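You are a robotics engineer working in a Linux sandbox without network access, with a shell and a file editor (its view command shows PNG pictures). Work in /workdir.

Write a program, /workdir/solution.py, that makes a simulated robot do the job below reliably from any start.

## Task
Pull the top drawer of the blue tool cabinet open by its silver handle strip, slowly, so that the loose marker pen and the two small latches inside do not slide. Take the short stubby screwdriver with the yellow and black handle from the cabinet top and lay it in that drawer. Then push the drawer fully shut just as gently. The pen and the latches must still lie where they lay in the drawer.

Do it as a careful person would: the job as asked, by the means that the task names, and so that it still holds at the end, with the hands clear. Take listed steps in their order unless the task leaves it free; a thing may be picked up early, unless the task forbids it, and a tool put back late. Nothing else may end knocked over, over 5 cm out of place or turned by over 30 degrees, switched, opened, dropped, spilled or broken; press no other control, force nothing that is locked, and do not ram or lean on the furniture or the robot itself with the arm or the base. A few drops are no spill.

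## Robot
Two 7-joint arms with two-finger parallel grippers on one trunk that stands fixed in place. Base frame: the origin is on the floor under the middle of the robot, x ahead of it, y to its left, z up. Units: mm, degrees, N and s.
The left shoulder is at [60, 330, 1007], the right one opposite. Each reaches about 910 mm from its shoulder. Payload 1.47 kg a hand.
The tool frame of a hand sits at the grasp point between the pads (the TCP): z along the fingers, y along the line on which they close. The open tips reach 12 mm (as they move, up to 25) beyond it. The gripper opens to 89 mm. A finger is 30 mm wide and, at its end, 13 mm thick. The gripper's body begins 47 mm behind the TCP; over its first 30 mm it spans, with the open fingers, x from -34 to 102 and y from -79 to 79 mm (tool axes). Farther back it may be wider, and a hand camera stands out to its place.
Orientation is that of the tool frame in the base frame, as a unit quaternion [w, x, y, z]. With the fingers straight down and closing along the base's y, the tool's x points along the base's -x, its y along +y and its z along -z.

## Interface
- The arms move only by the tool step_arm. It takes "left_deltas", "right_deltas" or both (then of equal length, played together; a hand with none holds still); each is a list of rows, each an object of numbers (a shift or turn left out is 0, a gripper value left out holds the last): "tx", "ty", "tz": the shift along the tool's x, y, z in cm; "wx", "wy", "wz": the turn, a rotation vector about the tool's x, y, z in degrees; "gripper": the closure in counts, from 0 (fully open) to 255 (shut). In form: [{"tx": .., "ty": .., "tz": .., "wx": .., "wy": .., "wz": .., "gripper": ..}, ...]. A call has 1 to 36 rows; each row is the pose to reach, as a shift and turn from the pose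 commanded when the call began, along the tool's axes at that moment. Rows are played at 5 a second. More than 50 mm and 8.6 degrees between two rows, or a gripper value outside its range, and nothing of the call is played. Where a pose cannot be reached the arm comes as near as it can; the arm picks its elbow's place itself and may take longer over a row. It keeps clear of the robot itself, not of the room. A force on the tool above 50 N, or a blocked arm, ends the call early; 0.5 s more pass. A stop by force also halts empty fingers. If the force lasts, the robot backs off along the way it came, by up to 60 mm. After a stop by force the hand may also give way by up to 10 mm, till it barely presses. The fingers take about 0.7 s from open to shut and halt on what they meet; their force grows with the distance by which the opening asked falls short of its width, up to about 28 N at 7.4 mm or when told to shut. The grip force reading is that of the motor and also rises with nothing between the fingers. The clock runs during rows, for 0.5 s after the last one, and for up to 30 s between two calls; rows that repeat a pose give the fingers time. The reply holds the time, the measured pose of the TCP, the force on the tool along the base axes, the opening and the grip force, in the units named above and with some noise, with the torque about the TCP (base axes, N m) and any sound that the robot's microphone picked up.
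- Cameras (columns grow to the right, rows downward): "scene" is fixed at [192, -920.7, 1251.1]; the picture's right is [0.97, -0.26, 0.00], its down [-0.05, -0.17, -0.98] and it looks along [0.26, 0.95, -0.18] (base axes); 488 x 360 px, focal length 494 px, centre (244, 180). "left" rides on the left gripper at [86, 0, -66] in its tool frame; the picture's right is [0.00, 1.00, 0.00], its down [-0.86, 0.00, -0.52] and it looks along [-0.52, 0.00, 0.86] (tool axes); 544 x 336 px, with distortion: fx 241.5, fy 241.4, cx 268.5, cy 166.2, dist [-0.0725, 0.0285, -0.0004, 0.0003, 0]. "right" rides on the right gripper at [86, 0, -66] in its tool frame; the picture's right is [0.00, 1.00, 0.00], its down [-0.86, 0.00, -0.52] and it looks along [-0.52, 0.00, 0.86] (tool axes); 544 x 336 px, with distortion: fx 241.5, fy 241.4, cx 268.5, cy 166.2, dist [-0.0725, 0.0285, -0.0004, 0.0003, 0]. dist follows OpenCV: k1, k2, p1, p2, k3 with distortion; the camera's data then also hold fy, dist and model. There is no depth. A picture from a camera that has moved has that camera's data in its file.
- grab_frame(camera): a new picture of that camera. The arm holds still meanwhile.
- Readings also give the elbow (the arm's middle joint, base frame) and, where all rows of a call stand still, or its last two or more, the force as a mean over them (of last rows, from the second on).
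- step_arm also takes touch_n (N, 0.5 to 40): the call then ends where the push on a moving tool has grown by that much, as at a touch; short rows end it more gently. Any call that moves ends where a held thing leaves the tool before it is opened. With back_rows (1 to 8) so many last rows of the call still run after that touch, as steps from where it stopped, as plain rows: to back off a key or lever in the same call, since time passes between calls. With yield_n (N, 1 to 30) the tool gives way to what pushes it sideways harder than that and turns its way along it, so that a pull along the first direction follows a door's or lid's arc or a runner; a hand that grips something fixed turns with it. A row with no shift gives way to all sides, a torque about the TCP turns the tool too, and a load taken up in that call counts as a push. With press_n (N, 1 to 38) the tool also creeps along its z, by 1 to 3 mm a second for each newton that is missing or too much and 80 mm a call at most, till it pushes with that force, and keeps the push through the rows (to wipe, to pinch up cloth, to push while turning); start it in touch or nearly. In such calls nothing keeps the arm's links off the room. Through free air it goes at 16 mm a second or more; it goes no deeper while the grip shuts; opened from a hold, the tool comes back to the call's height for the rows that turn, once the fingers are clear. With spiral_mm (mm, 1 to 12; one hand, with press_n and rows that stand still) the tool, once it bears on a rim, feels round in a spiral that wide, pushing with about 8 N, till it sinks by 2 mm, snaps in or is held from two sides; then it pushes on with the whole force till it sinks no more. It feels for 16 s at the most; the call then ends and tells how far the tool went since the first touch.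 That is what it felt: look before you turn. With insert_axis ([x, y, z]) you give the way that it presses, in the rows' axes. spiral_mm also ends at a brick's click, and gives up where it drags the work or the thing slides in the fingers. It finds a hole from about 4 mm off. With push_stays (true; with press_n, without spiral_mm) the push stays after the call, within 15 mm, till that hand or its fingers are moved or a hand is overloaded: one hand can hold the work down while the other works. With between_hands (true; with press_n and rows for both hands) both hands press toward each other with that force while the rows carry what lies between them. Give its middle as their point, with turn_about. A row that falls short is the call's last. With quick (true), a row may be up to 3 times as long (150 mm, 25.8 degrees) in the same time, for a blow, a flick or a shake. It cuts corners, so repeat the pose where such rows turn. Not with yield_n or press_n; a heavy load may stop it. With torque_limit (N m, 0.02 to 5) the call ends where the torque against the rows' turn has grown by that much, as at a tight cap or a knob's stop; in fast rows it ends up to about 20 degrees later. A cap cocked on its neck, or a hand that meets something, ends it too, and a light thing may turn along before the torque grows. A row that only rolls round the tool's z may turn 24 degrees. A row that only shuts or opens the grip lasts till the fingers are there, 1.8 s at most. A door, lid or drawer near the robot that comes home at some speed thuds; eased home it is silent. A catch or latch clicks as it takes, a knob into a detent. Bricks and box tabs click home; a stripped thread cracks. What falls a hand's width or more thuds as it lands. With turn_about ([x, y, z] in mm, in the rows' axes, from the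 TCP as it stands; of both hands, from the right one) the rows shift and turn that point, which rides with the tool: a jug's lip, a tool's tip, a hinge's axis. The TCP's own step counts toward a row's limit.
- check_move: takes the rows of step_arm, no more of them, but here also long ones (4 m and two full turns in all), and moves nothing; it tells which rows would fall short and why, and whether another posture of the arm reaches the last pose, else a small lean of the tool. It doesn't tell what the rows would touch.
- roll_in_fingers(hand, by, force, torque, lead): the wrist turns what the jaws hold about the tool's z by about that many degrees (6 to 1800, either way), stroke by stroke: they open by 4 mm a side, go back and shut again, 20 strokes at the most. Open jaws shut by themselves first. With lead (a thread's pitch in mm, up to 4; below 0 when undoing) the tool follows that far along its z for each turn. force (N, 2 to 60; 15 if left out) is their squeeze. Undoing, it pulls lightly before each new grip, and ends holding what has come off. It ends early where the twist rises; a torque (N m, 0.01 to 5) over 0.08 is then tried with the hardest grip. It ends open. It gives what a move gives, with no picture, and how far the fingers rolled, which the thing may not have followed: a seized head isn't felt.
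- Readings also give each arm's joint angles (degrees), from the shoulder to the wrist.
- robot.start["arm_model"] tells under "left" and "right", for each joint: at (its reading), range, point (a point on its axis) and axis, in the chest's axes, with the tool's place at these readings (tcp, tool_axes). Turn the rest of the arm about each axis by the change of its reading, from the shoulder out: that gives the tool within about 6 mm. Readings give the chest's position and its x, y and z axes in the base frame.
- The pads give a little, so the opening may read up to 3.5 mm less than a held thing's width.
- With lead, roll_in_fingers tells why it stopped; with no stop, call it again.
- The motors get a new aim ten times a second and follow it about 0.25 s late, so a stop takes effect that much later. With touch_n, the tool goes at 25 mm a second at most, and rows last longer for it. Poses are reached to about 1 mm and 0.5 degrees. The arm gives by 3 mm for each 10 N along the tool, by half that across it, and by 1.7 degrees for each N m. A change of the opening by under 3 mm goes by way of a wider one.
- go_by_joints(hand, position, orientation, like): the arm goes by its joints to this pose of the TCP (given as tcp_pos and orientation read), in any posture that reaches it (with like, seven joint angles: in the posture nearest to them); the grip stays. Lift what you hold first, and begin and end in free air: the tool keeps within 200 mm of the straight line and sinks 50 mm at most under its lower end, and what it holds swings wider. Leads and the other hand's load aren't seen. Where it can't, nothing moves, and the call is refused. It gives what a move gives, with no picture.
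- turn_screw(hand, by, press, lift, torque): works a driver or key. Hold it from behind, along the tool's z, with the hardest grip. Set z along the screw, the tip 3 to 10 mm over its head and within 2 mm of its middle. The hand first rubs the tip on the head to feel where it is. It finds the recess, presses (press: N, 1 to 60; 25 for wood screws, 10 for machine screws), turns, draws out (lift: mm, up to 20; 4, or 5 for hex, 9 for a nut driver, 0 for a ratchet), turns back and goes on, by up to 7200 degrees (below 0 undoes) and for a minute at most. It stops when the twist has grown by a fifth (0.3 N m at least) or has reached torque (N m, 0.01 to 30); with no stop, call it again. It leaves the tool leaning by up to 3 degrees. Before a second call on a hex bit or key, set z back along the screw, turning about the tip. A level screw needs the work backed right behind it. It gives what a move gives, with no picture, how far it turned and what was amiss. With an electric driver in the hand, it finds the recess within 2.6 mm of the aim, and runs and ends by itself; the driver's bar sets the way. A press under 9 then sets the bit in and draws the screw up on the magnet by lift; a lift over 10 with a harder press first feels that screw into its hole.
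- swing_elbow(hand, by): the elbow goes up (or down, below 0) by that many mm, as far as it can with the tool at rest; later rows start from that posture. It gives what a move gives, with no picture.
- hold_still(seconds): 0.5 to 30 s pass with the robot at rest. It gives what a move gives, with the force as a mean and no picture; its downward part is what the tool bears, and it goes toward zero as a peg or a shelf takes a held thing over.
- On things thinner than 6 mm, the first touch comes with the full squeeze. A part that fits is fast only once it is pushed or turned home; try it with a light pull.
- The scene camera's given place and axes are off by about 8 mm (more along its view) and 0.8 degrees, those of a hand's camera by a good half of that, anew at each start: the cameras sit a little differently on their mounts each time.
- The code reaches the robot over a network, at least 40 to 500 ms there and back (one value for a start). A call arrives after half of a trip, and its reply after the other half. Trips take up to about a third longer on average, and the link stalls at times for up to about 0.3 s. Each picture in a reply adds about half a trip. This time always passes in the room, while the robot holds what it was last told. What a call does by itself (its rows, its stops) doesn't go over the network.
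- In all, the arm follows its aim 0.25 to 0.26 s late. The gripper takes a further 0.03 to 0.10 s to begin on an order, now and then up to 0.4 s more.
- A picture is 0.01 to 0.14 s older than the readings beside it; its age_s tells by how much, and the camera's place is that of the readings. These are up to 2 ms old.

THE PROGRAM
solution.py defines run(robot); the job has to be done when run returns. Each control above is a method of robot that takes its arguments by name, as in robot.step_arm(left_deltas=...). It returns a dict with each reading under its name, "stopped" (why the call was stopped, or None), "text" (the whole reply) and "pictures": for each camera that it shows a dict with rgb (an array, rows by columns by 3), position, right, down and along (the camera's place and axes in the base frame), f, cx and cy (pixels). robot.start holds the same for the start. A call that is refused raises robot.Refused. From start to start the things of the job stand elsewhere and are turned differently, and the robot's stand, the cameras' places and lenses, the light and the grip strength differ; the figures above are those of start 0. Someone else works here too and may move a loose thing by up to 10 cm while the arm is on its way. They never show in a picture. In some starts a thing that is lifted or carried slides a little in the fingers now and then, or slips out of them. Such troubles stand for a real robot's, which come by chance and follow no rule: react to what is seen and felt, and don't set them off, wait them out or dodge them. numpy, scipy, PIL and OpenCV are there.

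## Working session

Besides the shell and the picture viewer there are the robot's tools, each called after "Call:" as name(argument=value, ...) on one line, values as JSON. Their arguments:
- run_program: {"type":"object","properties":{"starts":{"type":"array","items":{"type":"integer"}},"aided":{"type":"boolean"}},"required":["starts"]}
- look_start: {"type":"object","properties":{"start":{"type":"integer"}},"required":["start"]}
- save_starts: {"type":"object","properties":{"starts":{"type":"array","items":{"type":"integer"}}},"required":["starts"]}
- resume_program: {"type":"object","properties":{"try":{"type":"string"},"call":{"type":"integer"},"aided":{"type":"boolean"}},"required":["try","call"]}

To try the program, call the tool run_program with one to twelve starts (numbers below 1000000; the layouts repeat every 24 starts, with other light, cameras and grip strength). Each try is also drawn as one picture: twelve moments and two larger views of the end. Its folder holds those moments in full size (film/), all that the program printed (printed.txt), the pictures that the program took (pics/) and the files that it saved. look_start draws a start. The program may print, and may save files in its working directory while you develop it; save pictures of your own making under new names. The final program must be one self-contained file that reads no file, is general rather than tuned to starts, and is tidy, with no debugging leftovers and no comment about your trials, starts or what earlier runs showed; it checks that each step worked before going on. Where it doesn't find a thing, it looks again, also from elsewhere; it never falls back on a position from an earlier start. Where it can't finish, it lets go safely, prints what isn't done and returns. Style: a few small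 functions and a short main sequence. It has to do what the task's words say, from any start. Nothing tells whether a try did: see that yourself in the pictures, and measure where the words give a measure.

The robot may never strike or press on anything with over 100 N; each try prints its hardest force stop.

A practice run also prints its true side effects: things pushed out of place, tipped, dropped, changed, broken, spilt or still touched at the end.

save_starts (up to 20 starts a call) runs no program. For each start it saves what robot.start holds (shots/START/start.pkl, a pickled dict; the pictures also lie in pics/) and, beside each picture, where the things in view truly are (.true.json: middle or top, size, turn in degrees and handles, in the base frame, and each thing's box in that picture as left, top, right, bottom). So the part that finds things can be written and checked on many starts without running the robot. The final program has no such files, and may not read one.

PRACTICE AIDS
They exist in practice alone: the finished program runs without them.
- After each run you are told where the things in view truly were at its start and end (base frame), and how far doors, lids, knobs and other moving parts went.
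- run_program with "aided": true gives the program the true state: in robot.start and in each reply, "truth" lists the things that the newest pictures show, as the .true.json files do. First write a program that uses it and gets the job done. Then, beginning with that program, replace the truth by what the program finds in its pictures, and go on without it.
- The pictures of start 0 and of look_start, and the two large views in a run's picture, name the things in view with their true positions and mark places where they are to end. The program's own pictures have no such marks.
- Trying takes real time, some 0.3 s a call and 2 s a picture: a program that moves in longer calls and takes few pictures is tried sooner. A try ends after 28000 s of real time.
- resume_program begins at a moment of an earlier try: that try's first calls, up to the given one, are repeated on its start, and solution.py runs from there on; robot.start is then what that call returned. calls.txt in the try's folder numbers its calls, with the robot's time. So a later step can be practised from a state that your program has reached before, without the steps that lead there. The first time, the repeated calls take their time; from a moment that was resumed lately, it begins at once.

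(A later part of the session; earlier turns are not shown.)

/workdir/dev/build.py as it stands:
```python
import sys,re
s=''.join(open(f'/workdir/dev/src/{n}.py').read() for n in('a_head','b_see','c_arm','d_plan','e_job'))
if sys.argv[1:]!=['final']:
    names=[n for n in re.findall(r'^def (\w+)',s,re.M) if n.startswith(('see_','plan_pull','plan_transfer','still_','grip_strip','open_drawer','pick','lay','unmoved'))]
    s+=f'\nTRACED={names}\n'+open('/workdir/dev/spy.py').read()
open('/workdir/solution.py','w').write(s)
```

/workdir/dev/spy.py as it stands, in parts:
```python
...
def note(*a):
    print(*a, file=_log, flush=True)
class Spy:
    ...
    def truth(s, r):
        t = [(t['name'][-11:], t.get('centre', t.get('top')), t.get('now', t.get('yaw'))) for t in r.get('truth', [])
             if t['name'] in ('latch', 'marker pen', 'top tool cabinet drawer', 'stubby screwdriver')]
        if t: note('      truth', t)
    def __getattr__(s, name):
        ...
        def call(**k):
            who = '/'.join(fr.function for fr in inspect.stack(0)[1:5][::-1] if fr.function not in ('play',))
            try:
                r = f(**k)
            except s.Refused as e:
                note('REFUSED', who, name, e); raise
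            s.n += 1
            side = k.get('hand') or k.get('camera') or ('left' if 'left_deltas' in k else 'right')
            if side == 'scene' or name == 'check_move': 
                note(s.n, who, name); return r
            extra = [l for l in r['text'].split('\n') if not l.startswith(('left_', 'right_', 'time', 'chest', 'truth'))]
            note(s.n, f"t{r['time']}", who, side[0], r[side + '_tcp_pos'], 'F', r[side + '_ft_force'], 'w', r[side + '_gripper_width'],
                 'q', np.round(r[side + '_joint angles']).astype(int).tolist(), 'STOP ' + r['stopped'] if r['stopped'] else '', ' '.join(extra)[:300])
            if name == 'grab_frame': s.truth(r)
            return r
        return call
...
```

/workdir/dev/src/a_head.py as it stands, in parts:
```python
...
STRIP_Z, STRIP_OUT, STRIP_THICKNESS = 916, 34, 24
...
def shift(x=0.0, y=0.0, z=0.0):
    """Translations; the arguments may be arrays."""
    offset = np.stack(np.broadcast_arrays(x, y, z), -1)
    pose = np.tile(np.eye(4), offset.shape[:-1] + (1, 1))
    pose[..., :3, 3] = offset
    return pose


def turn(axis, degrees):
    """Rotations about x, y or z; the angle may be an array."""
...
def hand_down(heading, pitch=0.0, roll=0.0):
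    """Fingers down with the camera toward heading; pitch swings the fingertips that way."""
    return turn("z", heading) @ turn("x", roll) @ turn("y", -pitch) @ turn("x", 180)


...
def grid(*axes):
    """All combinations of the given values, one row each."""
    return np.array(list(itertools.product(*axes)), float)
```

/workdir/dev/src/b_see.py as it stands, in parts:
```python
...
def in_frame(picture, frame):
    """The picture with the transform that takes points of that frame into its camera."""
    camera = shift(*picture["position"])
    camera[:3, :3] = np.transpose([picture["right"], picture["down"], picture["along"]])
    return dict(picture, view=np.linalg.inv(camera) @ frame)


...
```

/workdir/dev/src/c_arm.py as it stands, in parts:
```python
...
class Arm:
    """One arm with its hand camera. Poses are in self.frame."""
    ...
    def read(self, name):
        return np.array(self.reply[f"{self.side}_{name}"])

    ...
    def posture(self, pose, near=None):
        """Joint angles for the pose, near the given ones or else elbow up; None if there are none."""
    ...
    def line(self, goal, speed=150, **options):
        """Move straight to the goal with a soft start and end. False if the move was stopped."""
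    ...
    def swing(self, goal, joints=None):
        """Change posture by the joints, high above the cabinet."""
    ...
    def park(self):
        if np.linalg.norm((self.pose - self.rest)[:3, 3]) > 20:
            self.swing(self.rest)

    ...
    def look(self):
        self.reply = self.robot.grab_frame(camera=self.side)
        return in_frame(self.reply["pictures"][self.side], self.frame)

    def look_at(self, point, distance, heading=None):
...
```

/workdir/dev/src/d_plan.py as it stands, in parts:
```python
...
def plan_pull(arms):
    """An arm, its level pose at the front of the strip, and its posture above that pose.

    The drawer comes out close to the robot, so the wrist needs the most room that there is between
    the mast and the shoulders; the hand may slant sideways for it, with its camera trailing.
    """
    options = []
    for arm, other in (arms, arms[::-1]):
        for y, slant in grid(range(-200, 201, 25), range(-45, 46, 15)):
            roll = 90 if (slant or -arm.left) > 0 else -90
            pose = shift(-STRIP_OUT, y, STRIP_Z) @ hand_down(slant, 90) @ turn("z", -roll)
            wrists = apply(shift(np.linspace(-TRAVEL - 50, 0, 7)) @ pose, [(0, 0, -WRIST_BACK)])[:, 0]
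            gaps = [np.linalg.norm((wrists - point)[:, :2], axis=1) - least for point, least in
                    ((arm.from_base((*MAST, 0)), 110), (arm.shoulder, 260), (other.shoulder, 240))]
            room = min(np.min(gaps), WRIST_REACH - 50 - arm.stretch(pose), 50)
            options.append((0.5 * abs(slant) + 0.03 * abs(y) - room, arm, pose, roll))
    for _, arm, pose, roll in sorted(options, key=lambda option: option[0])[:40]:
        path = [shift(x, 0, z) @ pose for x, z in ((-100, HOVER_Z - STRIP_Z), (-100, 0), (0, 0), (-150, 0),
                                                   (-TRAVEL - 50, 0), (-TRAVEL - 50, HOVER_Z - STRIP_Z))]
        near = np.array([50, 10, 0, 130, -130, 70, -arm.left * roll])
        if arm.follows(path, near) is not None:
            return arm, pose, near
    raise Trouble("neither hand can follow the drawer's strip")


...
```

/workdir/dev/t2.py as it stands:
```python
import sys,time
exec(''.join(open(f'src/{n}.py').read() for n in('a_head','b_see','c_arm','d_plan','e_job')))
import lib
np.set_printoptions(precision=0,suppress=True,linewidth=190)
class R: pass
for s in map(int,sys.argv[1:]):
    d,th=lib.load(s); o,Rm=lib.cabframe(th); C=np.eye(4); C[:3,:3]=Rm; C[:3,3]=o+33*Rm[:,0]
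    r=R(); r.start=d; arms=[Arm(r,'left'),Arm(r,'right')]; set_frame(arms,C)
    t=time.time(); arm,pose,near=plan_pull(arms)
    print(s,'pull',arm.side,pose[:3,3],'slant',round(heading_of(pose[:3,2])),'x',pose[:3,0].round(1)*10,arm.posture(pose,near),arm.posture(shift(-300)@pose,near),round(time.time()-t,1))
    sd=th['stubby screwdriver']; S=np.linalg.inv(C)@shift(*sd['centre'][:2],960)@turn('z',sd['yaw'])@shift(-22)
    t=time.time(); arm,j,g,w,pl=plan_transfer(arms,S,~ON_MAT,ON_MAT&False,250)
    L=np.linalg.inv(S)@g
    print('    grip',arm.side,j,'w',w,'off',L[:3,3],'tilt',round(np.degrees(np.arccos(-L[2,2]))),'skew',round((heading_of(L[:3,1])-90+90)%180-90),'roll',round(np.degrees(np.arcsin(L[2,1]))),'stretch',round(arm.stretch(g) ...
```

```bash
cd /workdir; cat runs/006_start1/log.txt; ls runs/006_start1 runs/006_start1/pics; cat runs/006_start1/pics/*.json | head -50
```

```text
      truth [('inet drawer', [646.0, -100.0, 872.0], 0.0), ('screwdriver', [617.0, -349.0, 976.0], 50.0)]
   > see_cabinet <[ 512.5 -101.6    0. ] x[100.   2.   0.] z[  0.   0. 100.]> 3.9s
   > frame [ 512.5 -101.6] 1.25
   > plan_pull (right, <[-34.   0. 916.] x[-71. -71.   0.] z[ 71. -71.  -0.]>, [  50   10    0  130 -130   70  -90]) 0.2s
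1 t8.2 run/alone/park/swing l [280.4, 420.0, 1267.3] F [0.5, -0.4, 0.7] w 88.7 q [-22, -31, 0, 93, 0, 118, -2]  
2 t10.4 open_drawer/g/grip_strip/swing r [413.5, -103.7, 1119.7] F [0.8, 0.0, -0.3] w 88.5 q [71, 0, -1, 125, -76, 109, -142]  
3 t12.6 g/grip_strip/set_opening r [413.6, -103.6, 1119.6] F [0.1, -0.1, -0.2] w 0.0 q [71, 0, -1, 125, -76, 109, -142]  right joints allow a turn about the tool's z of: [310.0, -30.0]
4 t15.4 grip_strip/travel/line r [414.3, -104.8, 916.7] F [1.3, 0.2, -1.1] w 0.0 q [68, 25, 0, 127, -71, 100, -116]  right joints allow a turn about the tool's z of: [290.0, -60.0]
5 t17.3 grip_strip/travel/line r [428.0, -103.3, 914.8] F [-0.5, 0.5, 0.3] w 0.0 q [67, 26, -1, 125, -72, 99, -117]  right joints allow a turn about the tool's z of: [290.0, -60.0]
6 t21.9 g/grip_strip/line r [453.0, -102.5, 916.6] F [-0.8, -0.7, -0.4] w 0.0 q [65, 27, -2, 123, -75, 97, -119] STOP stopped in row 18 (right hand): the force on the tool changed by as much as was asked; the commanded pose now lies on the row's line, as far along as the tool got right joints allow a turn about the tool's z of: [290.0, -50.0] stopped in row 18 (right hand): the force on the tool changed by as much as was asked; the commanded pose now lies on the row's line, as far along as the tool got
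7 t23.9 grip_strip/travel/line r [444.9, -103.6, 915.8] F [0.0, -0.6, 0.3] w 0.0 q [65, 27, -1, 124, -74, 98, -118]  right joints allow a turn about the tool's z of: [290.0, -50.0]
8 t26.0 g/grip_strip/set_opening r [444.9, -103.6, 915.8] F [-0.7, 0.3, 0.0] w 52.3 q [65, 27, -1, 124, -74, 98, -118]  right joints allow a turn about the tool's z of: [290.0, -50.0]
9 t29.3 g/grip_strip/line r [478.8, -102.2, 915.8] F [-0.4, 0.7, 0.6] w 52.3 q [63, 29, -3, 121, -77, 96, -120]  right joints allow a turn about the tool's z of: [290.0, -50.0]
10 t31.0 g/grip_strip/set_opening r [478.8, -102.2, 915.8] F [-0.2, 0.2, 0.3] w 28.2 q [63, 29, -3, 121, -77, 96, -120]  right joints allow a turn about the tool's z of: [290.0, -50.0]
11 t33.7 g/grip_strip/set_opening r [478.6, -102.2, 916.3] F [-0.3, 0.4, -0.1] w 24.1 q [63, 29, -3, 121, -77, 95, -120]  right joints allow a turn about the tool's z of: [290.0, -50.0]
   > grip_strip -31.222020818512537 0.1s
   > frame [ 515.3 -101.5] 1.25
12 t41.5 open_drawer/slide_drawer/line r [460.6, -102.2, 916.0] F [5.2, 0.1, 0.3] w 24.1 q [64, 27, -2, 124, -77, 96, -118]  right joints allow a turn about the tool's z of: [290.0, -50.0]
13 t49.5 open_drawer/slide_drawer/line r [383.5, -102.2, 916.2] F [1.7, 0.5, 0.2] w 24.1 q [69, 23, 4, 130, -69, 102, -114]  right joints allow a turn about the tool's z of: [290.0, -60.0]
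14 t57.5 open_drawer/slide_drawer/line r [307.6, -102.1, 916.1] F [3.9, 3.0, -0.1] w 24.1 q [74, 22, 9, 132, -59, 107, -110]  right joints allow a turn about the tool's z of: [290.0, -60.0]
15 t65.5 open_drawer/slide_drawer/line r [229.4, -102.2, 916.1] F [3.3, 4.0, -0.3] w 24.1 q [80, 22, 15, 132, -48, 113, -106]  right joints allow a turn about the tool's z of: [290.0, -70.0]
16 t68.6 open_drawer/leave_strip/set_opening r [229.3, -102.4, 916.0] F [0.3, 0.1, 0.3] w 28.1 q [80, 22, 15, 132, -48, 113, -105]  right joints allow a turn about the tool's z of: [290.0, -70.0]
17 t70.4 open_drawer/leave_strip/set_opening r [229.3, -102.4, 916.0] F [1.2, -0.3, -0.2] w 51.7 q [80, 22, 15, 132, -48, 113, -105]  right joints allow a turn about the tool's z of: [290.0, -70.0]
18 t72.9 leave_strip/travel/line r [183.7, -104.0, 916.1] F [-0.8, 0.2, 0.1] w 51.7 q [83, 23, 18, 130, -42, 116, -102]  right joints allow a turn about the tool's z of: [260.0, -110.0]
19 t76.6 rise/travel/line r [183.4, -105.1, 1120.0] F [0.4, -0.1, 0.1] w 51.7 q [16, 26, 98, 121, -50, 154, -109]  right joints allow a turn about the tool's z of: [0.0, -50.0]
20 t78.6 open_drawer/leave_strip/set_opening r [183.4, -105.1, 1119.9] F [-0.2, 0.3, -0.2] w 88.8 q [16, 26, 98, 121, -50, 154, -109]  right joints allow a turn about the tool's z of: [0.0, -30.0]
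   > frame [ 515.3 -101.5] -0.0
   > open_drawer 249.20000000000005 0.2s
21 t83.0 stow_screwdriver/look_in_drawer/look_at/swing r [341.2, -101.3, 1131.0] F [-0.2, -0.1, -0.1] w 88.8 q [42, -40, 8, 134, -20, 66, 54]  
runs/006_start1:
calls.txt
film
film.png
log.txt
pics
printed.txt
solution.py

runs/006_start1/pics:
000_left.json
000_left.png
000_right.json
000_right.png
000_scene.json
000_scene.png
032_right.json
032_right.png
{"position": [347.0, 474.0, 1215.0], "right": [0.0005, 1.0, 0.0002], "down": [0.8556, -0.0006, 0.5177], "along": [0.5177, -0.0, -0.8556], "f": 241.5, "cx": 268.5, "cy": 166.2, "fy": 241.4, "dist": [-0.0725, 0.0285, -0.0004, 0.0003, 0], "model": "radial", "age_s": 0.094}{"position": [246.3, -322.1, 1245.0], "right": [0.0009, 1.0, -0.0004], "down": [0.8556, -0.0005, 0.5176], "along": [0.5176, -0.0008, -0.8556], "f": 241.5, "cx": 268.5, "cy": 166.2, "fy": 241.4, "dist": [-0.0725, 0.0285, -0.0004, 0.0003, 0], "model": "radial", "age_s": 0.089}{"position": [-376.6, -493.6, 1427.7], "right": [0.5174, -0.8557, 0.0], "down": [-0.3376, -0.2042, -0.9189], "along": [0.7863, 0.4755, -0.3945], "f": 448.7, "cx": 244.0, "cy": 180.0, "age_s": 0.086}{"position": [381.0, -101.8, 1232.7], "right": [-0.0008, -1.0, 0.0007], "down": [-1.0, 0.0008, -0.002], "along": [0.002, -0.0008, -1.0], "f": 241.5, "cx": 268.5, "cy": 166.2, "fy": 241.4, "dist": [-0.0725, 0.0285, -0.0004, 0.0003, 0], "model": "radial", "age_s": 0.101}
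```

View /workdir/runs/006_start1/film.png

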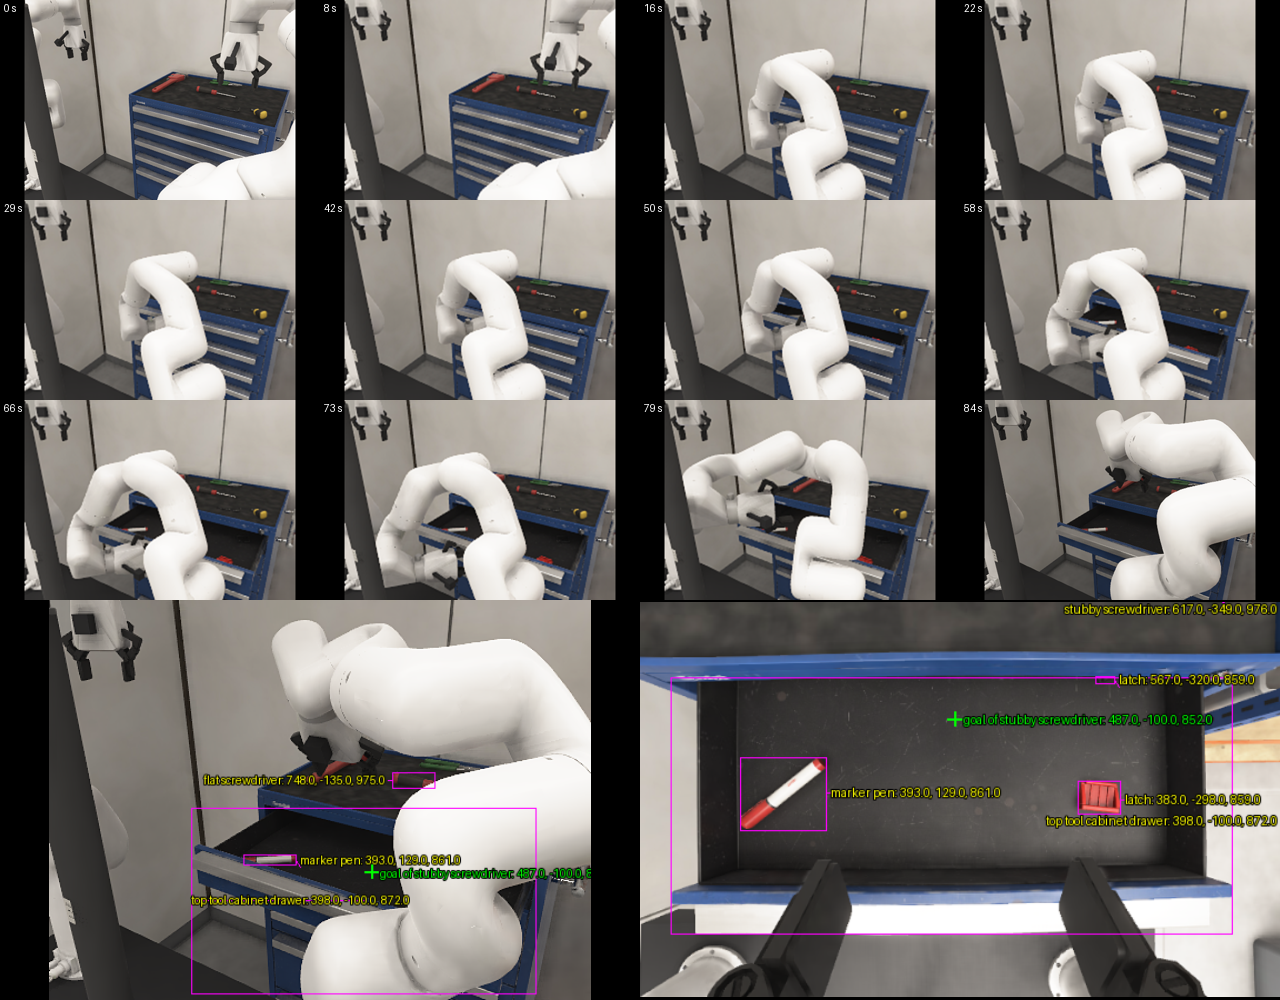

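```bash
cd /workdir/dev; python3 - <<'E'
p='src/d_plan.py'; s=open(p).read()
s=s.replace("""        for y, slant in grid(range(-200, 201, 25), range(-45, 46, 15)):
            roll = 90 if (slant or -arm.left) > 0 else -90
            pose = shift(-STRIP_OUT, y, STRIP_Z) @ hand_down(slant, 90) @ turn("z", -roll)
""","""        for y, slant in grid(range(-200, 201, 25), range(0, 46, 15)):
            pose = shift(-STRIP_OUT, y, STRIP_Z) @ hand_down(-slant * arm.left, 90) @ turn("z", 90 * arm.left)
""")
s=s.replace("options.append((0.5 * abs(slant) + 0.03 * abs(y) - room, arm, pose, roll))","options.append((0.5 * slant + 0.03 * abs(y) - room, arm, pose))")
s=s.replace("for _, arm, pose, roll in sorted","for _, arm, pose in sorted")
s=s.replace("near = np.array([50, 10, 0, 130, -130, 70, -arm.left * roll])","near = np.array([50, 10, 0, 130, -130, 70, 70])")
open(p,'w').write(s)
p='src/c_arm.py'; s=open(p).read()
s=s.replace("""        self.reply = self.robot.grab_frame(camera=self.side)
        return in_frame(self.reply["pictures"][self.side], self.frame)
""","""        return in_frame(self.robot.grab_frame(camera=self.side)["pictures"][self.side], self.frame)
""")
open(p,'w').write(s)
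p='spy.py'; s=open(p).read()
s=s.replace("""            if side == 'scene' or name == 'check_move': 
                note(s.n, who, name); return r
""","""            if name in ('grab_frame', 'check_move'):
                note(s.n, who, name, list(r.keys()) if s.n < 30 else ''); s.truth(r); return r
""").replace("            if name == 'grab_frame': s.truth(r)\n","")
s=s.replace("('left_', 'right_', 'time', 'chest', 'truth')","('left_', 'right_', 'time', 'chest', 'truth', 'left joints allow', 'right joints allow', 'stopped in')")
s=s.replace("'STOP ' + r['stopped'] if","'STOP ' + r['stopped'][:90] if")
open(p,'w').write(s)
E
python3 build.py; python3 t2.py 0 1 2 4 5 6 9 12 | grep pull
```

```text
0 pull left [-34.  75. 916.] slant -45 x [-7. -7.  0.] [  41.    9.   -4.  152. -142.   74.   79.] [ 77.  21.  11. 135. -94.  92.  65.] 0.9
1 pull left [ -34. -100.  916.] slant -30 x [-5. -9.  0.] [  57.   30.    3.  117. -146.   63.   71.] [  87.   24.   15.  131. -110.   87.   63.] 0.8
2 pull left [ -34. -125.  916.] slant -30 x [-5. -9.  0.] [  53.   31.    1.  115. -152.   59.   74.] [  81.   20.   13.  137. -116.   83.   66.] 0.4
4 pull right [-34. 175. 916.] slant 30 x [-5.  9.  0.] [  53.   31.    1.  115. -152.   59.   74.] [  81.   20.   13.  137. -116.   83.   66.] 0.6
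5 pull right [-34. -25. 916.] slant 0 x [ 0. 10.  0.] [  50.   28.   -0.  121. -126.   71.   66.] [ 81.  16.  13. 143. -88.  95.  68.] 0.3
6 pull left [ -34. -150.  916.] slant -30 x [-5. -9.  0.] [  58.   30.    3.  117. -146.   63.   71.] [  87.   24.   15.  131. -110.   87.   63.] 0.6
9 pull right [-34. 200. 916.] slant 30 x [-5.  9.  0.] [  58.   30.    3.  117. -146.   63.   71.] [  87.   24.   15.  131. -110.   87.   63.] 0.8
12 pull right [-34. 150. 916.] slant 30 x [-5.  9.  0.] [  57.   30.    3.  117. -146.   63.   71.] [  87.   24.   15.  131. -110.   87.   63.] 0.9
```

Call:
run_program(starts=[1,4], aided=true)

```text
start 1: the program ran to its end; ended at 77 s after 20 calls; force stops 0; side effects: none; picture: runs/007_start1/film.png
truly, at the start (base frame, mm): top tool cabinet drawer middle [646.0, -100.0, 872.0], slid to 0.0 (shut 0.0, open 375.0); stubby screwdriver middle [617.0, -349.0, 976.0], turned 50.0 degrees; hex key middle [617.0, -233.0, 962.0], turned -84.0 degrees
truly, at the end (base frame, mm): top tool cabinet drawer middle [400.0, -100.0, 872.0], slid to 246.2 (shut 0.0, open 375.0); stubby screwdriver middle [617.0, -349.0, 976.0], turned 50.0 degrees; top tool cabinet drawer inside top [490.0, -100.0, 852.0], turned -90.0 degrees; latch middle [386.0, -298.0, 859.0], turned 84.0 degrees; latch middle [570.0, -320.0, 859.0], turned -66.0 degrees; marker pen middle [395.0, 129.0, 861.0], turned 128.0 degrees; hex key middle [617.0, -233.0, 962.0], turned -84.0 degrees
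truly, parts that move: top tool cabinet drawer slides from 0 (shut) to 375 (open) mm: 0 at the start, 0 to 246.2 on the way, 246.2 at the end; second tool cabinet drawer slides from 0 (shut) to 375 (open) mm: 0 at the start, 0 to 0 on the way, 0 at the end; third tool cabinet drawer slides from 0 (shut) to 375 (open) mm: 0 at the start, 0 to 0 on the way, 0 at the end; fourth tool cabinet drawer slides from 0 (shut) to 375 (open) mm: 0 at the start, 0 to 0 on the way, 0 at the end
Not done: the left hand did not get through: None

start 4: the program ran to its end; ended at 75 s after 20 calls; force stops 0; side effects: none; picture: runs/007_start4/film.png
truly, at the start (base frame, mm): top tool cabinet drawer middle [696.0, 0.0, 872.0], slid to 0.0 (shut 0.0, open 375.0); stubby screwdriver middle [626.0, 105.0, 976.0], turned 31.0 degrees; hex key middle [708.0, -60.0, 962.0], turned -84.0 degrees
truly, at the end (base frame, mm): top tool cabinet drawer middle [451.0, 0.0, 872.0], slid to 244.9 (shut 0.0, open 375.0); stubby screwdriver middle [626.0, 105.0, 976.0], turned 31.0 degrees; top tool cabinet drawer inside top [541.0, 0.0, 852.0], turned -90.0 degrees; latch middle [454.0, -130.0, 859.0], turned -7.0 degrees; latch middle [603.0, -232.0, 859.0], turned 148.0 degrees
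truly, parts that move: top tool cabinet drawer slides from 0 (shut) to 375 (open) mm: 0 at the start, 0 to 244.9 on the way, 244.9 at the end; second tool cabinet drawer slides from 0 (shut) to 375 (open) mm: 0 at the start, 0 to 0 on the way, 0 at the end; third tool cabinet drawer slides from 0 (shut) to 375 (open) mm: 0 at the start, 0 to 0 on the way, 0 at the end; fourth tool cabinet drawer slides from 0 (shut) to 375 (open) mm: 0 at the start, 0 to 0 on the way, 0 at the end
Not done: the right hand did not get through: None
```

```bash
cd /workdir; cat runs/007_start1/log.txt;  tail -12 runs/007_start4/log.txt
```

```text
      truth [('inet drawer', [646.0, -100.0, 872.0], 0.0), ('screwdriver', [617.0, -349.0, 976.0], 50.0)]
   > see_cabinet <[ 512.5 -101.6    0. ] x[100.   2.   0.] z[  0.   0. 100.]> 2.7s
   > frame [ 512.5 -101.6] 1.25
   > plan_pull (left, <[ -34. -125.  916.] x[-71. -71.   0.] z[ 71. -71.  -0.]>, [  50   10    0  130 -130   70   70]) 0.2s
1 t6.5 run/alone/park/swing r [279.8, -420.4, 1266.9] F [0.0, 0.7, 0.9] w 88.5 q [-21, -31, 0, 93, 0, 118, -2]  
2 t10.7 open_drawer/g/grip_strip/swing l [415.4, -229.1, 1120.0] F [1.1, 0.3, 0.9] w 88.7 q [52, 6, 9, 115, -148, 35, 62]  
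3 t12.8 g/grip_strip/set_opening l [416.0, -228.5, 1119.8] F [0.1, 0.1, -0.1] w 0.0 q [52, 6, 9, 115, -149, 35, 62]  
4 t15.6 grip_strip/travel/line l [417.6, -228.2, 917.0] F [-0.5, -0.4, -0.5] w 0.0 q [57, 27, 7, 122, -159, 62, 76]  
5 t17.5 grip_strip/travel/line l [430.5, -228.1, 915.2] F [-1.1, 0.0, 0.3] w 0.0 q [56, 28, 6, 121, -160, 61, 77]  
6 t21.8 g/grip_strip/line l [452.9, -227.9, 915.1] F [-0.1, -0.3, 0.5] w 0.0 q [54, 29, 6, 118, -162, 59, 78] STOP stopped in row 17 (left hand): the force on the tool changed by as much as was asked; the  
7 t23.7 grip_strip/travel/line l [444.8, -228.6, 916.0] F [-0.2, -0.2, -0.2] w 0.0 q [55, 29, 6, 119, -162, 60, 77]  
8 t25.6 g/grip_strip/set_opening l [444.9, -228.6, 917.0] F [-0.3, -0.5, -0.8] w 52.4 q [55, 29, 6, 119, -162, 60, 77]  
9 t28.9 g/grip_strip/line l [478.6, -227.3, 915.1] F [1.1, 0.0, 0.4] w 52.4 q [52, 31, 5, 115, -165, 57, 79]  
10 t30.6 g/grip_strip/set_opening l [478.6, -227.3, 915.2] F [1.1, -0.1, -0.6] w 28.2 q [52, 31, 5, 115, -165, 57, 79]  
11 t33.8 g/grip_strip/set_opening l [478.5, -227.5, 916.1] F [0.6, 0.6, 2.5] w 23.8 q [52, 31, 5, 115, -165, 57, 79]  
   > grip_strip -34.057583604554566 0.1s
   > frame [ 512.4 -101.6] 1.25
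12 t41.5 open_drawer/slide_drawer/line l [473.7, -228.0, 916.1] F [6.1, 1.4, -0.7] w 23.8 q [54, 32, 6, 114, -156, 59, 73]  
13 t48.1 open_drawer/slide_drawer/line l [413.3, -228.2, 916.1] F [3.8, 4.2, 0.7] w 23.8 q [58, 28, 9, 121, -148, 65, 70]  
14 t54.6 open_drawer/slide_drawer/line l [352.1, -228.1, 916.3] F [4.7, 2.8, 0.9] w 23.8 q [62, 25, 13, 127, -142, 70, 68]  
15 t61.2 open_drawer/slide_drawer/line l [291.5, -228.0, 916.2] F [3.6, 2.2, 0.5] w 23.8 q [66, 24, 17, 130, -135, 75, 66]  
16 t67.9 open_drawer/slide_drawer/line l [228.5, -227.9, 916.1] F [3.6, 3.3, 0.4] w 23.8 q [71, 24, 22, 132, -127, 80, 64]  
17 t71.7 open_drawer/leave_strip/set_opening l [228.1, -227.6, 916.3] F [-0.3, -0.2, 0.2] w 27.8 q [70, 24, 22, 132, -127, 80, 64]  
18 t73.5 open_drawer/leave_strip/set_opening l [228.1, -227.6, 916.3] F [-0.8, 0.1, -0.8] w 52.1 q [70, 24, 22, 132, -127, 80, 64]  
19 t76.0 leave_strip/travel/line l [178.9, -231.7, 918.0] F [0.0, 0.4, -0.1] w 52.1 q [74, 25, 25, 131, -122, 84, 62]  
20 t77.2 rise/travel/line l [179.6, -231.0, 923.7] F [-0.2, 1.1, 1.2] w 52.1 q [74, 24, 25, 131, -122, 83, 61]  left hand out of reach, approached as far as the arm can: row 1 (row 1: the arm would meet the other arm; short by 4.0 mm and 0.0 degrees)
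11 t33.5 g/grip_strip/set_opening r [527.3, 168.7, 916.1] F [-0.6, -0.1, 0.4] w 23.4 q [50, 30, 4, 117, -153, 61, 74]  
   > grip_strip -37.22251165888313 0.1s
   > frame [565.8  -6.3] 0.06
12 t41.0 open_drawer/slide_drawer/line r [522.6, 169.9, 915.9] F [4.5, -1.8, -0.5] w 23.9 q [52, 31, 5, 116, -143, 64, 68]  
13 t47.4 open_drawer/slide_drawer/line r [461.0, 169.8, 916.3] F [4.4, -1.0, -0.6] w 23.9 q [56, 27, 8, 123, -137, 70, 67]  
14 t53.8 open_drawer/slide_drawer/line r [400.1, 169.8, 916.1] F [5.1, -0.3, -0.1] w 23.9 q [60, 24, 12, 128, -130, 75, 66]  
15 t60.1 open_drawer/slide_drawer/line r [338.3, 169.5, 916.3] F [5.2, 0.0, -2.1] w 23.9 q [65, 22, 16, 132, -123, 80, 65]  
16 t66.5 open_drawer/slide_drawer/line r [278.5, 169.5, 916.0] F [4.2, 0.6, -2.3] w 23.9 q [69, 22, 21, 134, -116, 86, 64]  
17 t69.5 open_drawer/leave_strip/set_opening r [278.4, 169.6, 915.9] F [0.1, -0.4, -0.5] w 28.3 q [69, 22, 21, 134, -116, 86, 64]  
18 t71.3 open_drawer/leave_strip/set_opening r [278.4, 169.6, 916.0] F [0.3, 0.7, 0.4] w 51.8 q [69, 22, 21, 134, -116, 86, 64]  
19 t73.6 leave_strip/travel/line r [229.5, 170.4, 917.0] F [-1.1, 0.2, 0.5] w 51.8 q [73, 23, 24, 134, -110, 90, 63]  
20 t74.8 rise/travel/line r [229.3, 169.9, 941.3] F [-0.9, 0.0, -0.7] w 51.8 q [72, 18, 25, 134, -109, 88, 60]  right hand out of reach, approached as far as the arm can: row 2 (row 2: the arm would meet the other arm; short by 14.0 mm and 0.0 degrees)
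```

View /workdir/runs/007_start4/film.png

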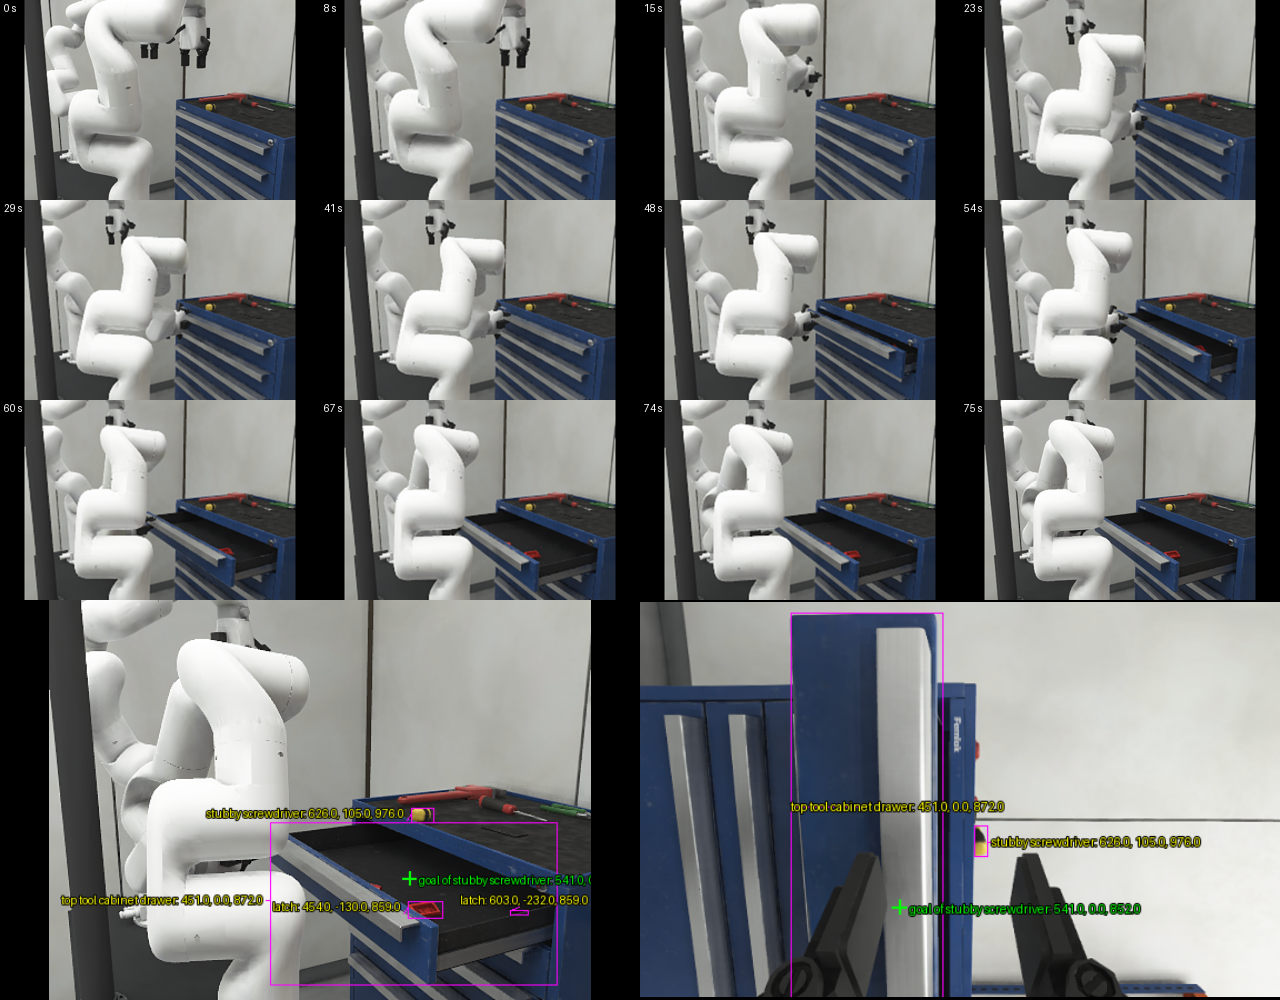

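```bash
cd /workdir/dev; cat > x1.py <<'E'

np.set_printoptions(precision=0, suppress=True, linewidth=200)
def run(robot):
    arms = [Arm(robot, "left"), Arm(robot, "right")]
    arms[0].park(); arm = arms[1]
    log=open('log.txt','w')
    for slant, roll in ((-45,-90),(-30,-90),(-15,-90),(-15,90),(0,-90),(0,90),(15,-90),(15,90)):
      for wy in (-20, 30, 80):
        R = hand_down(slant, 90) @ turn("z", -roll)
        y = wy + 247*np.sin(np.radians(slant))
        P = lambda x, z: shift(x, y, z) @ R
        near = np.array([50, 10, 0, 130, -130, 70, roll])
        try:
            arm.swing(P(410,1120), arm.posture(P(410,1120), near))
        except Exception as e:
            print(slant, roll, wy, 'swing', e, file=log); continue
        out=[]
        for x, z in ((410,916),(480,916),(190,916),(190,1120)):
            arm.line(P(x,z), 300)
            msg=[l[l.find('(row'):][:80] for l in arm.reply['text'].split('\n') if 'out of reach' in l]
            out.append(str(arm.read('joint angles'))+' '.join(msg))
        print(slant, roll, wy, ' | '.join(out[1:]), file=log, flush=True)
        arm.line(shift(120)@arm.pose,300)
        if arm.pose[2,3]<1100: arm.line(shift(z=1120-arm.pose[2,3])@arm.pose,300)
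E
cat src/a_head.py src/b_see.py src/c_arm.py x1.py > ../solution.py
```

```text
(no output)
```

Call:
run_program(starts=[5], aided=true)

```text
start 5: the program crashed; ended at 6 s after 3 calls; force stops 0; side effects: none; picture: runs/008_start5/film.png
truly, at the start (base frame, mm): top tool cabinet drawer middle [746.0, 50.0, 872.0], slid to 0.0 (shut 0.0, open 375.0); stubby screwdriver middle [845.0, -39.0, 976.0], turned -74.0 degrees
truly, at the end (base frame, mm): top tool cabinet drawer middle [746.0, 50.0, 872.0], slid to 0.0 (shut 0.0, open 375.0); stubby screwdriver middle [845.0, -39.0, 976.0], turned -74.0 degrees; hex key middle [717.0, 38.0, 962.0], turned -84.0 degrees
truly, parts that move: top tool cabinet drawer slides from 0 (shut) to 375 (open) mm: 0 at the start, 0 to 0 on the way, 0 at the end
Traceback (most recent call last):
  File "solution.py", line 411, in run
    arm.line(P(x,z), 300)
    ~~~~~~~~^^^^^^^^^^^^^
  File "solution.py", line 335, in line
    return self.play([dict(zip(keys, (np.r_[way / 10, twist] * s).tolist())) for s in shares], **options)
           ~~~~~~~~~^^^^^^^^^^^^^^^^^^^^^^^^^^^^^^^^^^^^^^^^^^^^^^^^^^^^^^^^^^^^^^^^^^^^^^^^^^^^^^^^^^^^^
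  File "solution.py", line 325, in play
    self.reply = self.robot.step_arm(**{f"{self.side}_deltas": rows}, **options)
                 ~~~~~~~~~~~~~~~~~~~^^^^^^^^^^^^^^^^^^^^^^^^^^^^^^^^^^^^^^^^^^^^
Refused: row 2 steps farther than a row can; nothing moved
```

```bash
cd /workdir; cat runs/008_start5/log.txt
```

```text
(no output)
```

```bash
cd /workdir/dev; sed -i 's/, 300)/, 150)/; s/,300)/,150)/' x1.py; cat src/a_head.py src/b_see.py src/c_arm.py x1.py > ../solution.py
```

```text
(no output)
```

Call:
run_program(starts=[5], aided=true)

```text
start 5: the program ran to its end; ended at 96 s after 52 calls; force stops 0; side effects: none; picture: runs/009_start5/film.png
truly, at the start (base frame, mm): top tool cabinet drawer middle [746.0, 50.0, 872.0], slid to 0.0 (shut 0.0, open 375.0); stubby screwdriver middle [845.0, -39.0, 976.0], turned -74.0 degrees
truly, at the end (base frame, mm): top tool cabinet drawer middle [746.0, 50.0, 872.0], slid to 0.0 (shut 0.0, open 375.0); stubby screwdriver middle [845.0, -39.0, 976.0], turned -74.0 degrees
truly, parts that move: top tool cabinet drawer slides from 0 (shut) to 375 (open) mm: 0 at the start, 0 to 0 on the way, 0 at the end; second tool cabinet drawer slides from 0 (shut) to 375 (open) mm: 0 at the start, 0 to 0 on the way, 0 at the end; third tool cabinet drawer slides from 0 (shut) to 375 (open) mm: 0 at the start, 0 to 0 on the way, 0 at the end; fourth tool cabinet drawer slides from 0 (shut) to 375 (open) mm: 0 at the start, 0 to 0 on the way, 0 at the end
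```

```bash
cd /workdir; cat runs/009_start5/log.txt
```

```text
-45 -90 -20 [  50.   20.    2.  135.  -84.   93. -114.] | [ 73.  13.  27. 147. -38. 110. -98.] | [  78.  -20.   25.  142.  -46.  131. -134.]
-45 -90 30 [  55.   25.    2.  127.  -80.   96. -117.] | [  78.   19.   22.  137.  -40.  114. -101.] | [  -3.   24.  114.  129.  -47.  151. -110.]
-45 -90 80 [  50.   31.   11.  117.  -80.  103. -120.] | [ 70.  28.  29. 126. -44. 120. -99.] | [  19.   20.   91.  120.  -52.  149. -115.]
-30 -90 -20 [  53.   18.    3.  139.  -94.   89. -114.] | [ 31.  56.  76. 140. -53. 144. -71.] | [ 23.  54.  91. 141. -47. 153. -74.](row 3: the arm would meet the robot's body; short by 10.0 mm and 0.0 degrees)
-30 -90 30 [  56.   22.    4.  132.  -91.   91. -116.] | [ 39.  51.  70. 132. -58. 142. -82.] | [ 26.  57.  96. 129. -51. 163. -81.](row 5: the arm would meet the robot's body; short by 45.0 mm and 0.0 degrees)
-30 -90 80 swing the right hand did not get through: None
-15 -90 -20 swing the right hand did not get through: None
-15 -90 30 swing the right hand did not get through: None
-15 -90 80 swing the right hand did not get through: None
-15 90 -20 swing the right hand did not get through: None
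-15 90 30 swing the right hand did not get through: None
-15 90 80 swing the right hand did not get through: None
0 -90 -20 swing the right hand did not get through: None
0 -90 30 swing the right hand did not get through: None
0 -90 80 swing the right hand did not get through: None
0 90 -20 swing the right hand did not get through: None
0 90 30 swing the right hand did not get through: None
0 90 80 swing the right hand did not get through: None
15 -90 -20 swing the right hand did not get through: None
15 -90 30 swing the right hand did not get through: None
15 -90 80 swing the right hand did not get through: None
15 90 -20 swing the right hand did not get through: None
15 90 30 swing the right hand did not get through: None
15 90 80 swing the right hand did not get through: None
```

```bash
cd /workdir/dev; cat > x1.py <<'E'

np.set_printoptions(precision=0, suppress=True, linewidth=200)
def run(robot):
    arms = [Arm(robot, "left"), Arm(robot, "right")]
    arms[0].park(); arm = arms[1]
    arm.rise = lambda: None
    log=open('log.txt','w')
    for slant, roll in ((30,90),(40,90),(20,90),(10,90),(0,90)):
      for wy in (-90, -60, -30, 0, 30):
        R = hand_down(slant, 90) @ turn("z", -roll)
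        y = wy + 247*np.sin(np.radians(slant))
        P = lambda x, z: shift(x, y, z) @ R
        near = np.array([50, 10, 0, 130, -130, 70, 70])
        try:
            arm.swing(P(410,1120), arm.posture(P(410,1120), near))
        except Exception as e:
            print(slant, roll, wy, 'swing', e, file=log); continue
        out=[]
        for x, z in ((410,916),(480,916),(180,916),(180,1120)):
            arm.line(P(x,z), 150)
            msg=[l[l.find('(row'):][:80] for l in arm.reply['text'].split('\n') if 'out of reach' in l]
            out.append(str(arm.read('joint angles'))+' '.join(msg))
        print(slant, roll, wy, ' | '.join(out[1:]), file=log, flush=True)
        arm.line(shift(200)@arm.pose,150)
E
cat src/a_head.py src/b_see.py src/c_arm.py x1.py > ../solution.py
```

```text
(no output)
```

Call:
run_program(starts=[5], aided=true)

```text
start 5: the program ran to its end; ended at 341 s after 151 calls; force stops 0; side effects: none; picture: runs/010_start5/film.png
truly, at the start (base frame, mm): top tool cabinet drawer middle [746.0, 50.0, 872.0], slid to 0.0 (shut 0.0, open 375.0); stubby screwdriver middle [845.0, -39.0, 976.0], turned -74.0 degrees
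truly, at the end (base frame, mm): top tool cabinet drawer middle [746.0, 50.0, 872.0], slid to 0.0 (shut 0.0, open 375.0); stubby screwdriver middle [845.0, -39.0, 976.0], turned -74.0 degrees; hex key middle [717.0, 38.0, 962.0], turned -84.0 degrees; second tool cabinet drawer middle [746.0, 50.0, 779.0], slid to 0.0 (shut 0.0, open 375.0); third tool cabinet drawer middle [746.0, 50.0, 685.0], slid to 0.0 (shut 0.0, open 375.0); flat screwdriver middle [848.0, 136.0, 975.0], turned -86.0 degrees
truly, parts that move: top tool cabinet drawer slides from 0 (shut) to 375 (open) mm: 0 at the start, 0 to 0 on the way, 0 at the end; second tool cabinet drawer slides from 0 (shut) to 375 (open) mm: 0 at the start, 0 to 0 on the way, 0 at the end; third tool cabinet drawer slides from 0 (shut) to 375 (open) mm: 0 at the start, 0 to 0 on the way, 0 at the end; fourth tool cabinet drawer slides from 0 (shut) to 375 (open) mm: 0 at the start, 0 to 0 on the way, 0 at the end
```

```bash
cd /workdir; cat runs/010_start5/log.txt
```

```text
30 90 -90 [  49.   13.   -1.  146. -161.   69.   83.] | [  78.    3.   33.  161. -100.   89.   74.] | [ 84. -40.  19. 159. -91.  65.  33.]
30 90 -60 [  51.   16.   -0.  141. -158.   68.   82.] | [  38.   19.   70.  156. -109.  103.   69.] | [ -19.   45.  137.  156. -112.  111.   27.]
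30 90 -30 [  52.   18.    2.  136. -154.   66.   79.] | [  34.   33.   72.  152. -118.  113.   63.] | [ -14.   41.  129.  151. -115.  109.   29.](row 7: the arm would meet the robot's body; short by 8.0 mm and 0.0 degrees)
30 90 0 [  52.   22.    4.  131. -152.   66.   76.] | [  77.   15.   25.  146. -110.   89.   69.](row 10: the arm would meet the robot's body; short by 12.0 mm and 0.0 degrees) | [  75.   -3.   27.  147. -104.   79.   56.](row 4: the arm would meet the robot's body; short by 36.0 mm and 0.0 degrees)
30 90 30 [  56.   25.    2.  126. -150.   66.   75.] | [  80.   19.   23.  140. -109.   89.   66.](row 10: the arm would meet the robot's body; short by 6.0 mm and 0.0 degrees) | [  79.   14.   23.  141. -108.   87.   63.](row 2: the arm would meet the robot's body; short by 11.0 mm and 0.0 degrees)
40 90 -90 [  47.   15.   -1.  142. -174.   67.   88.] | [  74.    3.   30.  162. -115.   84.   75.] | [  79.  -40.   16.  158. -104.   52.   37.]
40 90 -60 [  50.   18.   -2.  137. -170.   66.   86.] | [  75.    7.   27.  157. -118.   84.   73.] | [  76.  -32.   18.  153. -106.   53.   41.]
40 90 -30 [  50.   21.    2.  132. -168.   63.   84.] | [  73.   11.   28.  151. -120.   85.   71.] | [  74.  -25.   20.  148. -107.   55.   42.]
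40 90 0 [  52.   24.    2.  127. -164.   62.   82.] | [  74.   16.   26.  145. -122.   85.   69.] | [  71.   -5.   27.  147. -116.   69.   57.](row 4: the arm would meet the other arm; short by 23.0 mm and 0.0 degrees)
40 90 30 [  52.   27.    3.  122. -162.   61.   79.] | [  76.   19.   23.  140. -122.   84.   67.] | [  74.   12.   24.  141. -120.   79.   63.](row 3: the arm would meet the other arm; short by 40.0 mm and 0.0 degrees)
20 90 -90 [  48.   11.    1.  149. -150.   72.   80.] | [ 35.  27.  80. 159. -94. 117.  74.] | [ -11.   51.  141.  159. -102.  131.   30.]
20 90 -60 [  49.   14.    4.  145. -146.   72.   77.] | [  28.   59.   83.  157. -117.  144.   62.] | [   3.   58.  128.  155. -114.  140.   25.]
20 90 -30 [  50.   17.    5.  139. -143.   71.   75.] | [ 77.  11.  28. 152. -97.  93.  70.](row 9: the arm would meet the robot's body; short by 8.0 mm and 0.0 degrees) | [ 76.  -6.  30. 153. -92.  85.  58.](row 3: the arm would meet the robot's body; short by 6.0 mm and 0.0 degrees)
20 90 0 [  53.   20.    5.  135. -140.   71.   73.] | [ 78.  15.  26. 146. -99.  94.  68.](row 9: the arm would meet the robot's body; short by 22.0 mm and 0.0 degrees) | [ 78.  14.  26. 146. -98.  93.  68.](row 1: the arm would meet the robot's body; short by 4.0 mm and 0.0 degrees)
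20 90 30 [  56.   23.    4.  130. -137.   70.   71.] | [  77.   19.   27.  140. -100.   95.   66.](row 9: the arm would meet the robot's body; short by 17.0 mm and 0.0 degrees) | [  77.   19.   27.  140. -100.   95.   66.](row 1: the arm would meet the robot's body; short by 9.0 mm and 0.0 degrees)
10 90 -90 [  47.   10.    4.  151. -138.   76.   77.] | [ 78.   5.  38. 159. -76.  97.  75.](row 9: the arm would meet the robot's body; short by 4.0 mm and 0.0 degrees) | [ 88. -40.  28. 158. -70.  90.  30.]
10 90 -60 [  50.   12.    4.  147. -134.   76.   74.] | [  27.   73.   85.  156. -112.  160.   67.](row 10: the arm would meet the robot's body; short by 9.0 mm and 0.0 degrees) | [  17.   61.  117.  155. -102.  158.   45.](row 5: the arm would meet the robot's body; short by 15.0 mm and 0.0 degrees)
10 90 -30 [  51.   16.    6.  142. -131.   76.   72.] | [ 78.  12.  28. 151. -86.  97.  71.](row 8: the arm would meet the robot's body; short by 11.0 mm and 0.0 degrees) | [  21.   77.   88.  156. -134.  162.   45.](row 2: the arm would meet the robot's body; short by 10.0 mm and 0.0 degrees)
10 90 0 [  55.   19.    4.  137. -128.   75.   70.] | [ 77.  15.  28. 146. -89.  98.  70.](row 9: the arm would meet the robot's body; short by 17.0 mm and 0.0 degrees) | [ 77.  15.  28. 146. -89.  98.  70.](row 1: the arm would meet the robot's body; short by 10.0 mm and 0.0 degrees)
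10 90 30 [  55.   22.    6.  132. -127.   76.   68.] | [ 79.  18.  25. 140. -90.  98.  67.](row 9: the arm would meet the robot's body; short by 16.0 mm and 0.0 degrees) | [ 79.  17.  25. 141. -90.  98.  66.](row 1: the arm would meet the robot's body; short by 4.0 mm and 0.0 degrees)
0 90 -90 [  46.    9.    6.  153. -128.   80.   75.] | [ 78.   6.  40. 158. -65. 101.  76.](row 10: the arm would meet the robot's body; short by 7.0 mm and 0.0 degrees) | [ 88. -38.  29. 156. -63. 100.  30.]
0 90 -60 [  50.   12.    5.  148. -123.   79.   72.] | [ 76.   9.  34. 154. -72. 101.  75.](row 9: the arm would meet the robot's body; short by 23.0 mm and 0.0 degrees) | [ 83. -23.  33. 155. -64.  98.  45.](row 5: the arm would meet the robot's body; short by 25.0 mm and 0.0 degrees)
0 90 -30 [  54.   15.    4.  144. -121.   79.   71.] | [ 78.  12.  30. 150. -76. 100.  73.](row 9: the arm would meet the robot's body; short by 18.0 mm and 0.0 degrees) | [ 78.  10.  30. 151. -76. 100.  72.](row 2: the arm would meet the robot's body; short by 31.0 mm and 0.0 degrees)
0 90 0 [  54.   18.    6.  138. -119.   80.   68.] | [ 79.  16.  26. 145. -79. 101.  71.](row 9: the arm would meet the robot's body; short by 23.0 mm and 0.0 degrees) | [ 79.  14.  27. 145. -79. 101.  70.](row 1: the arm would meet the robot's body; short by 5.0 mm and 0.0 degrees)
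0 90 30 [  57.   22.    5.  133. -116.   80.   66.] | [ 78.  19.  26. 140. -81. 102.  69.](row 8: the arm would meet the robot's body; short by 17.0 mm and 0.0 degrees) | [ 78.  18.  26. 140. -81. 102.  69.](row 1: the arm would meet the robot's body; short by 9.0 mm and 0.0 degrees)
```

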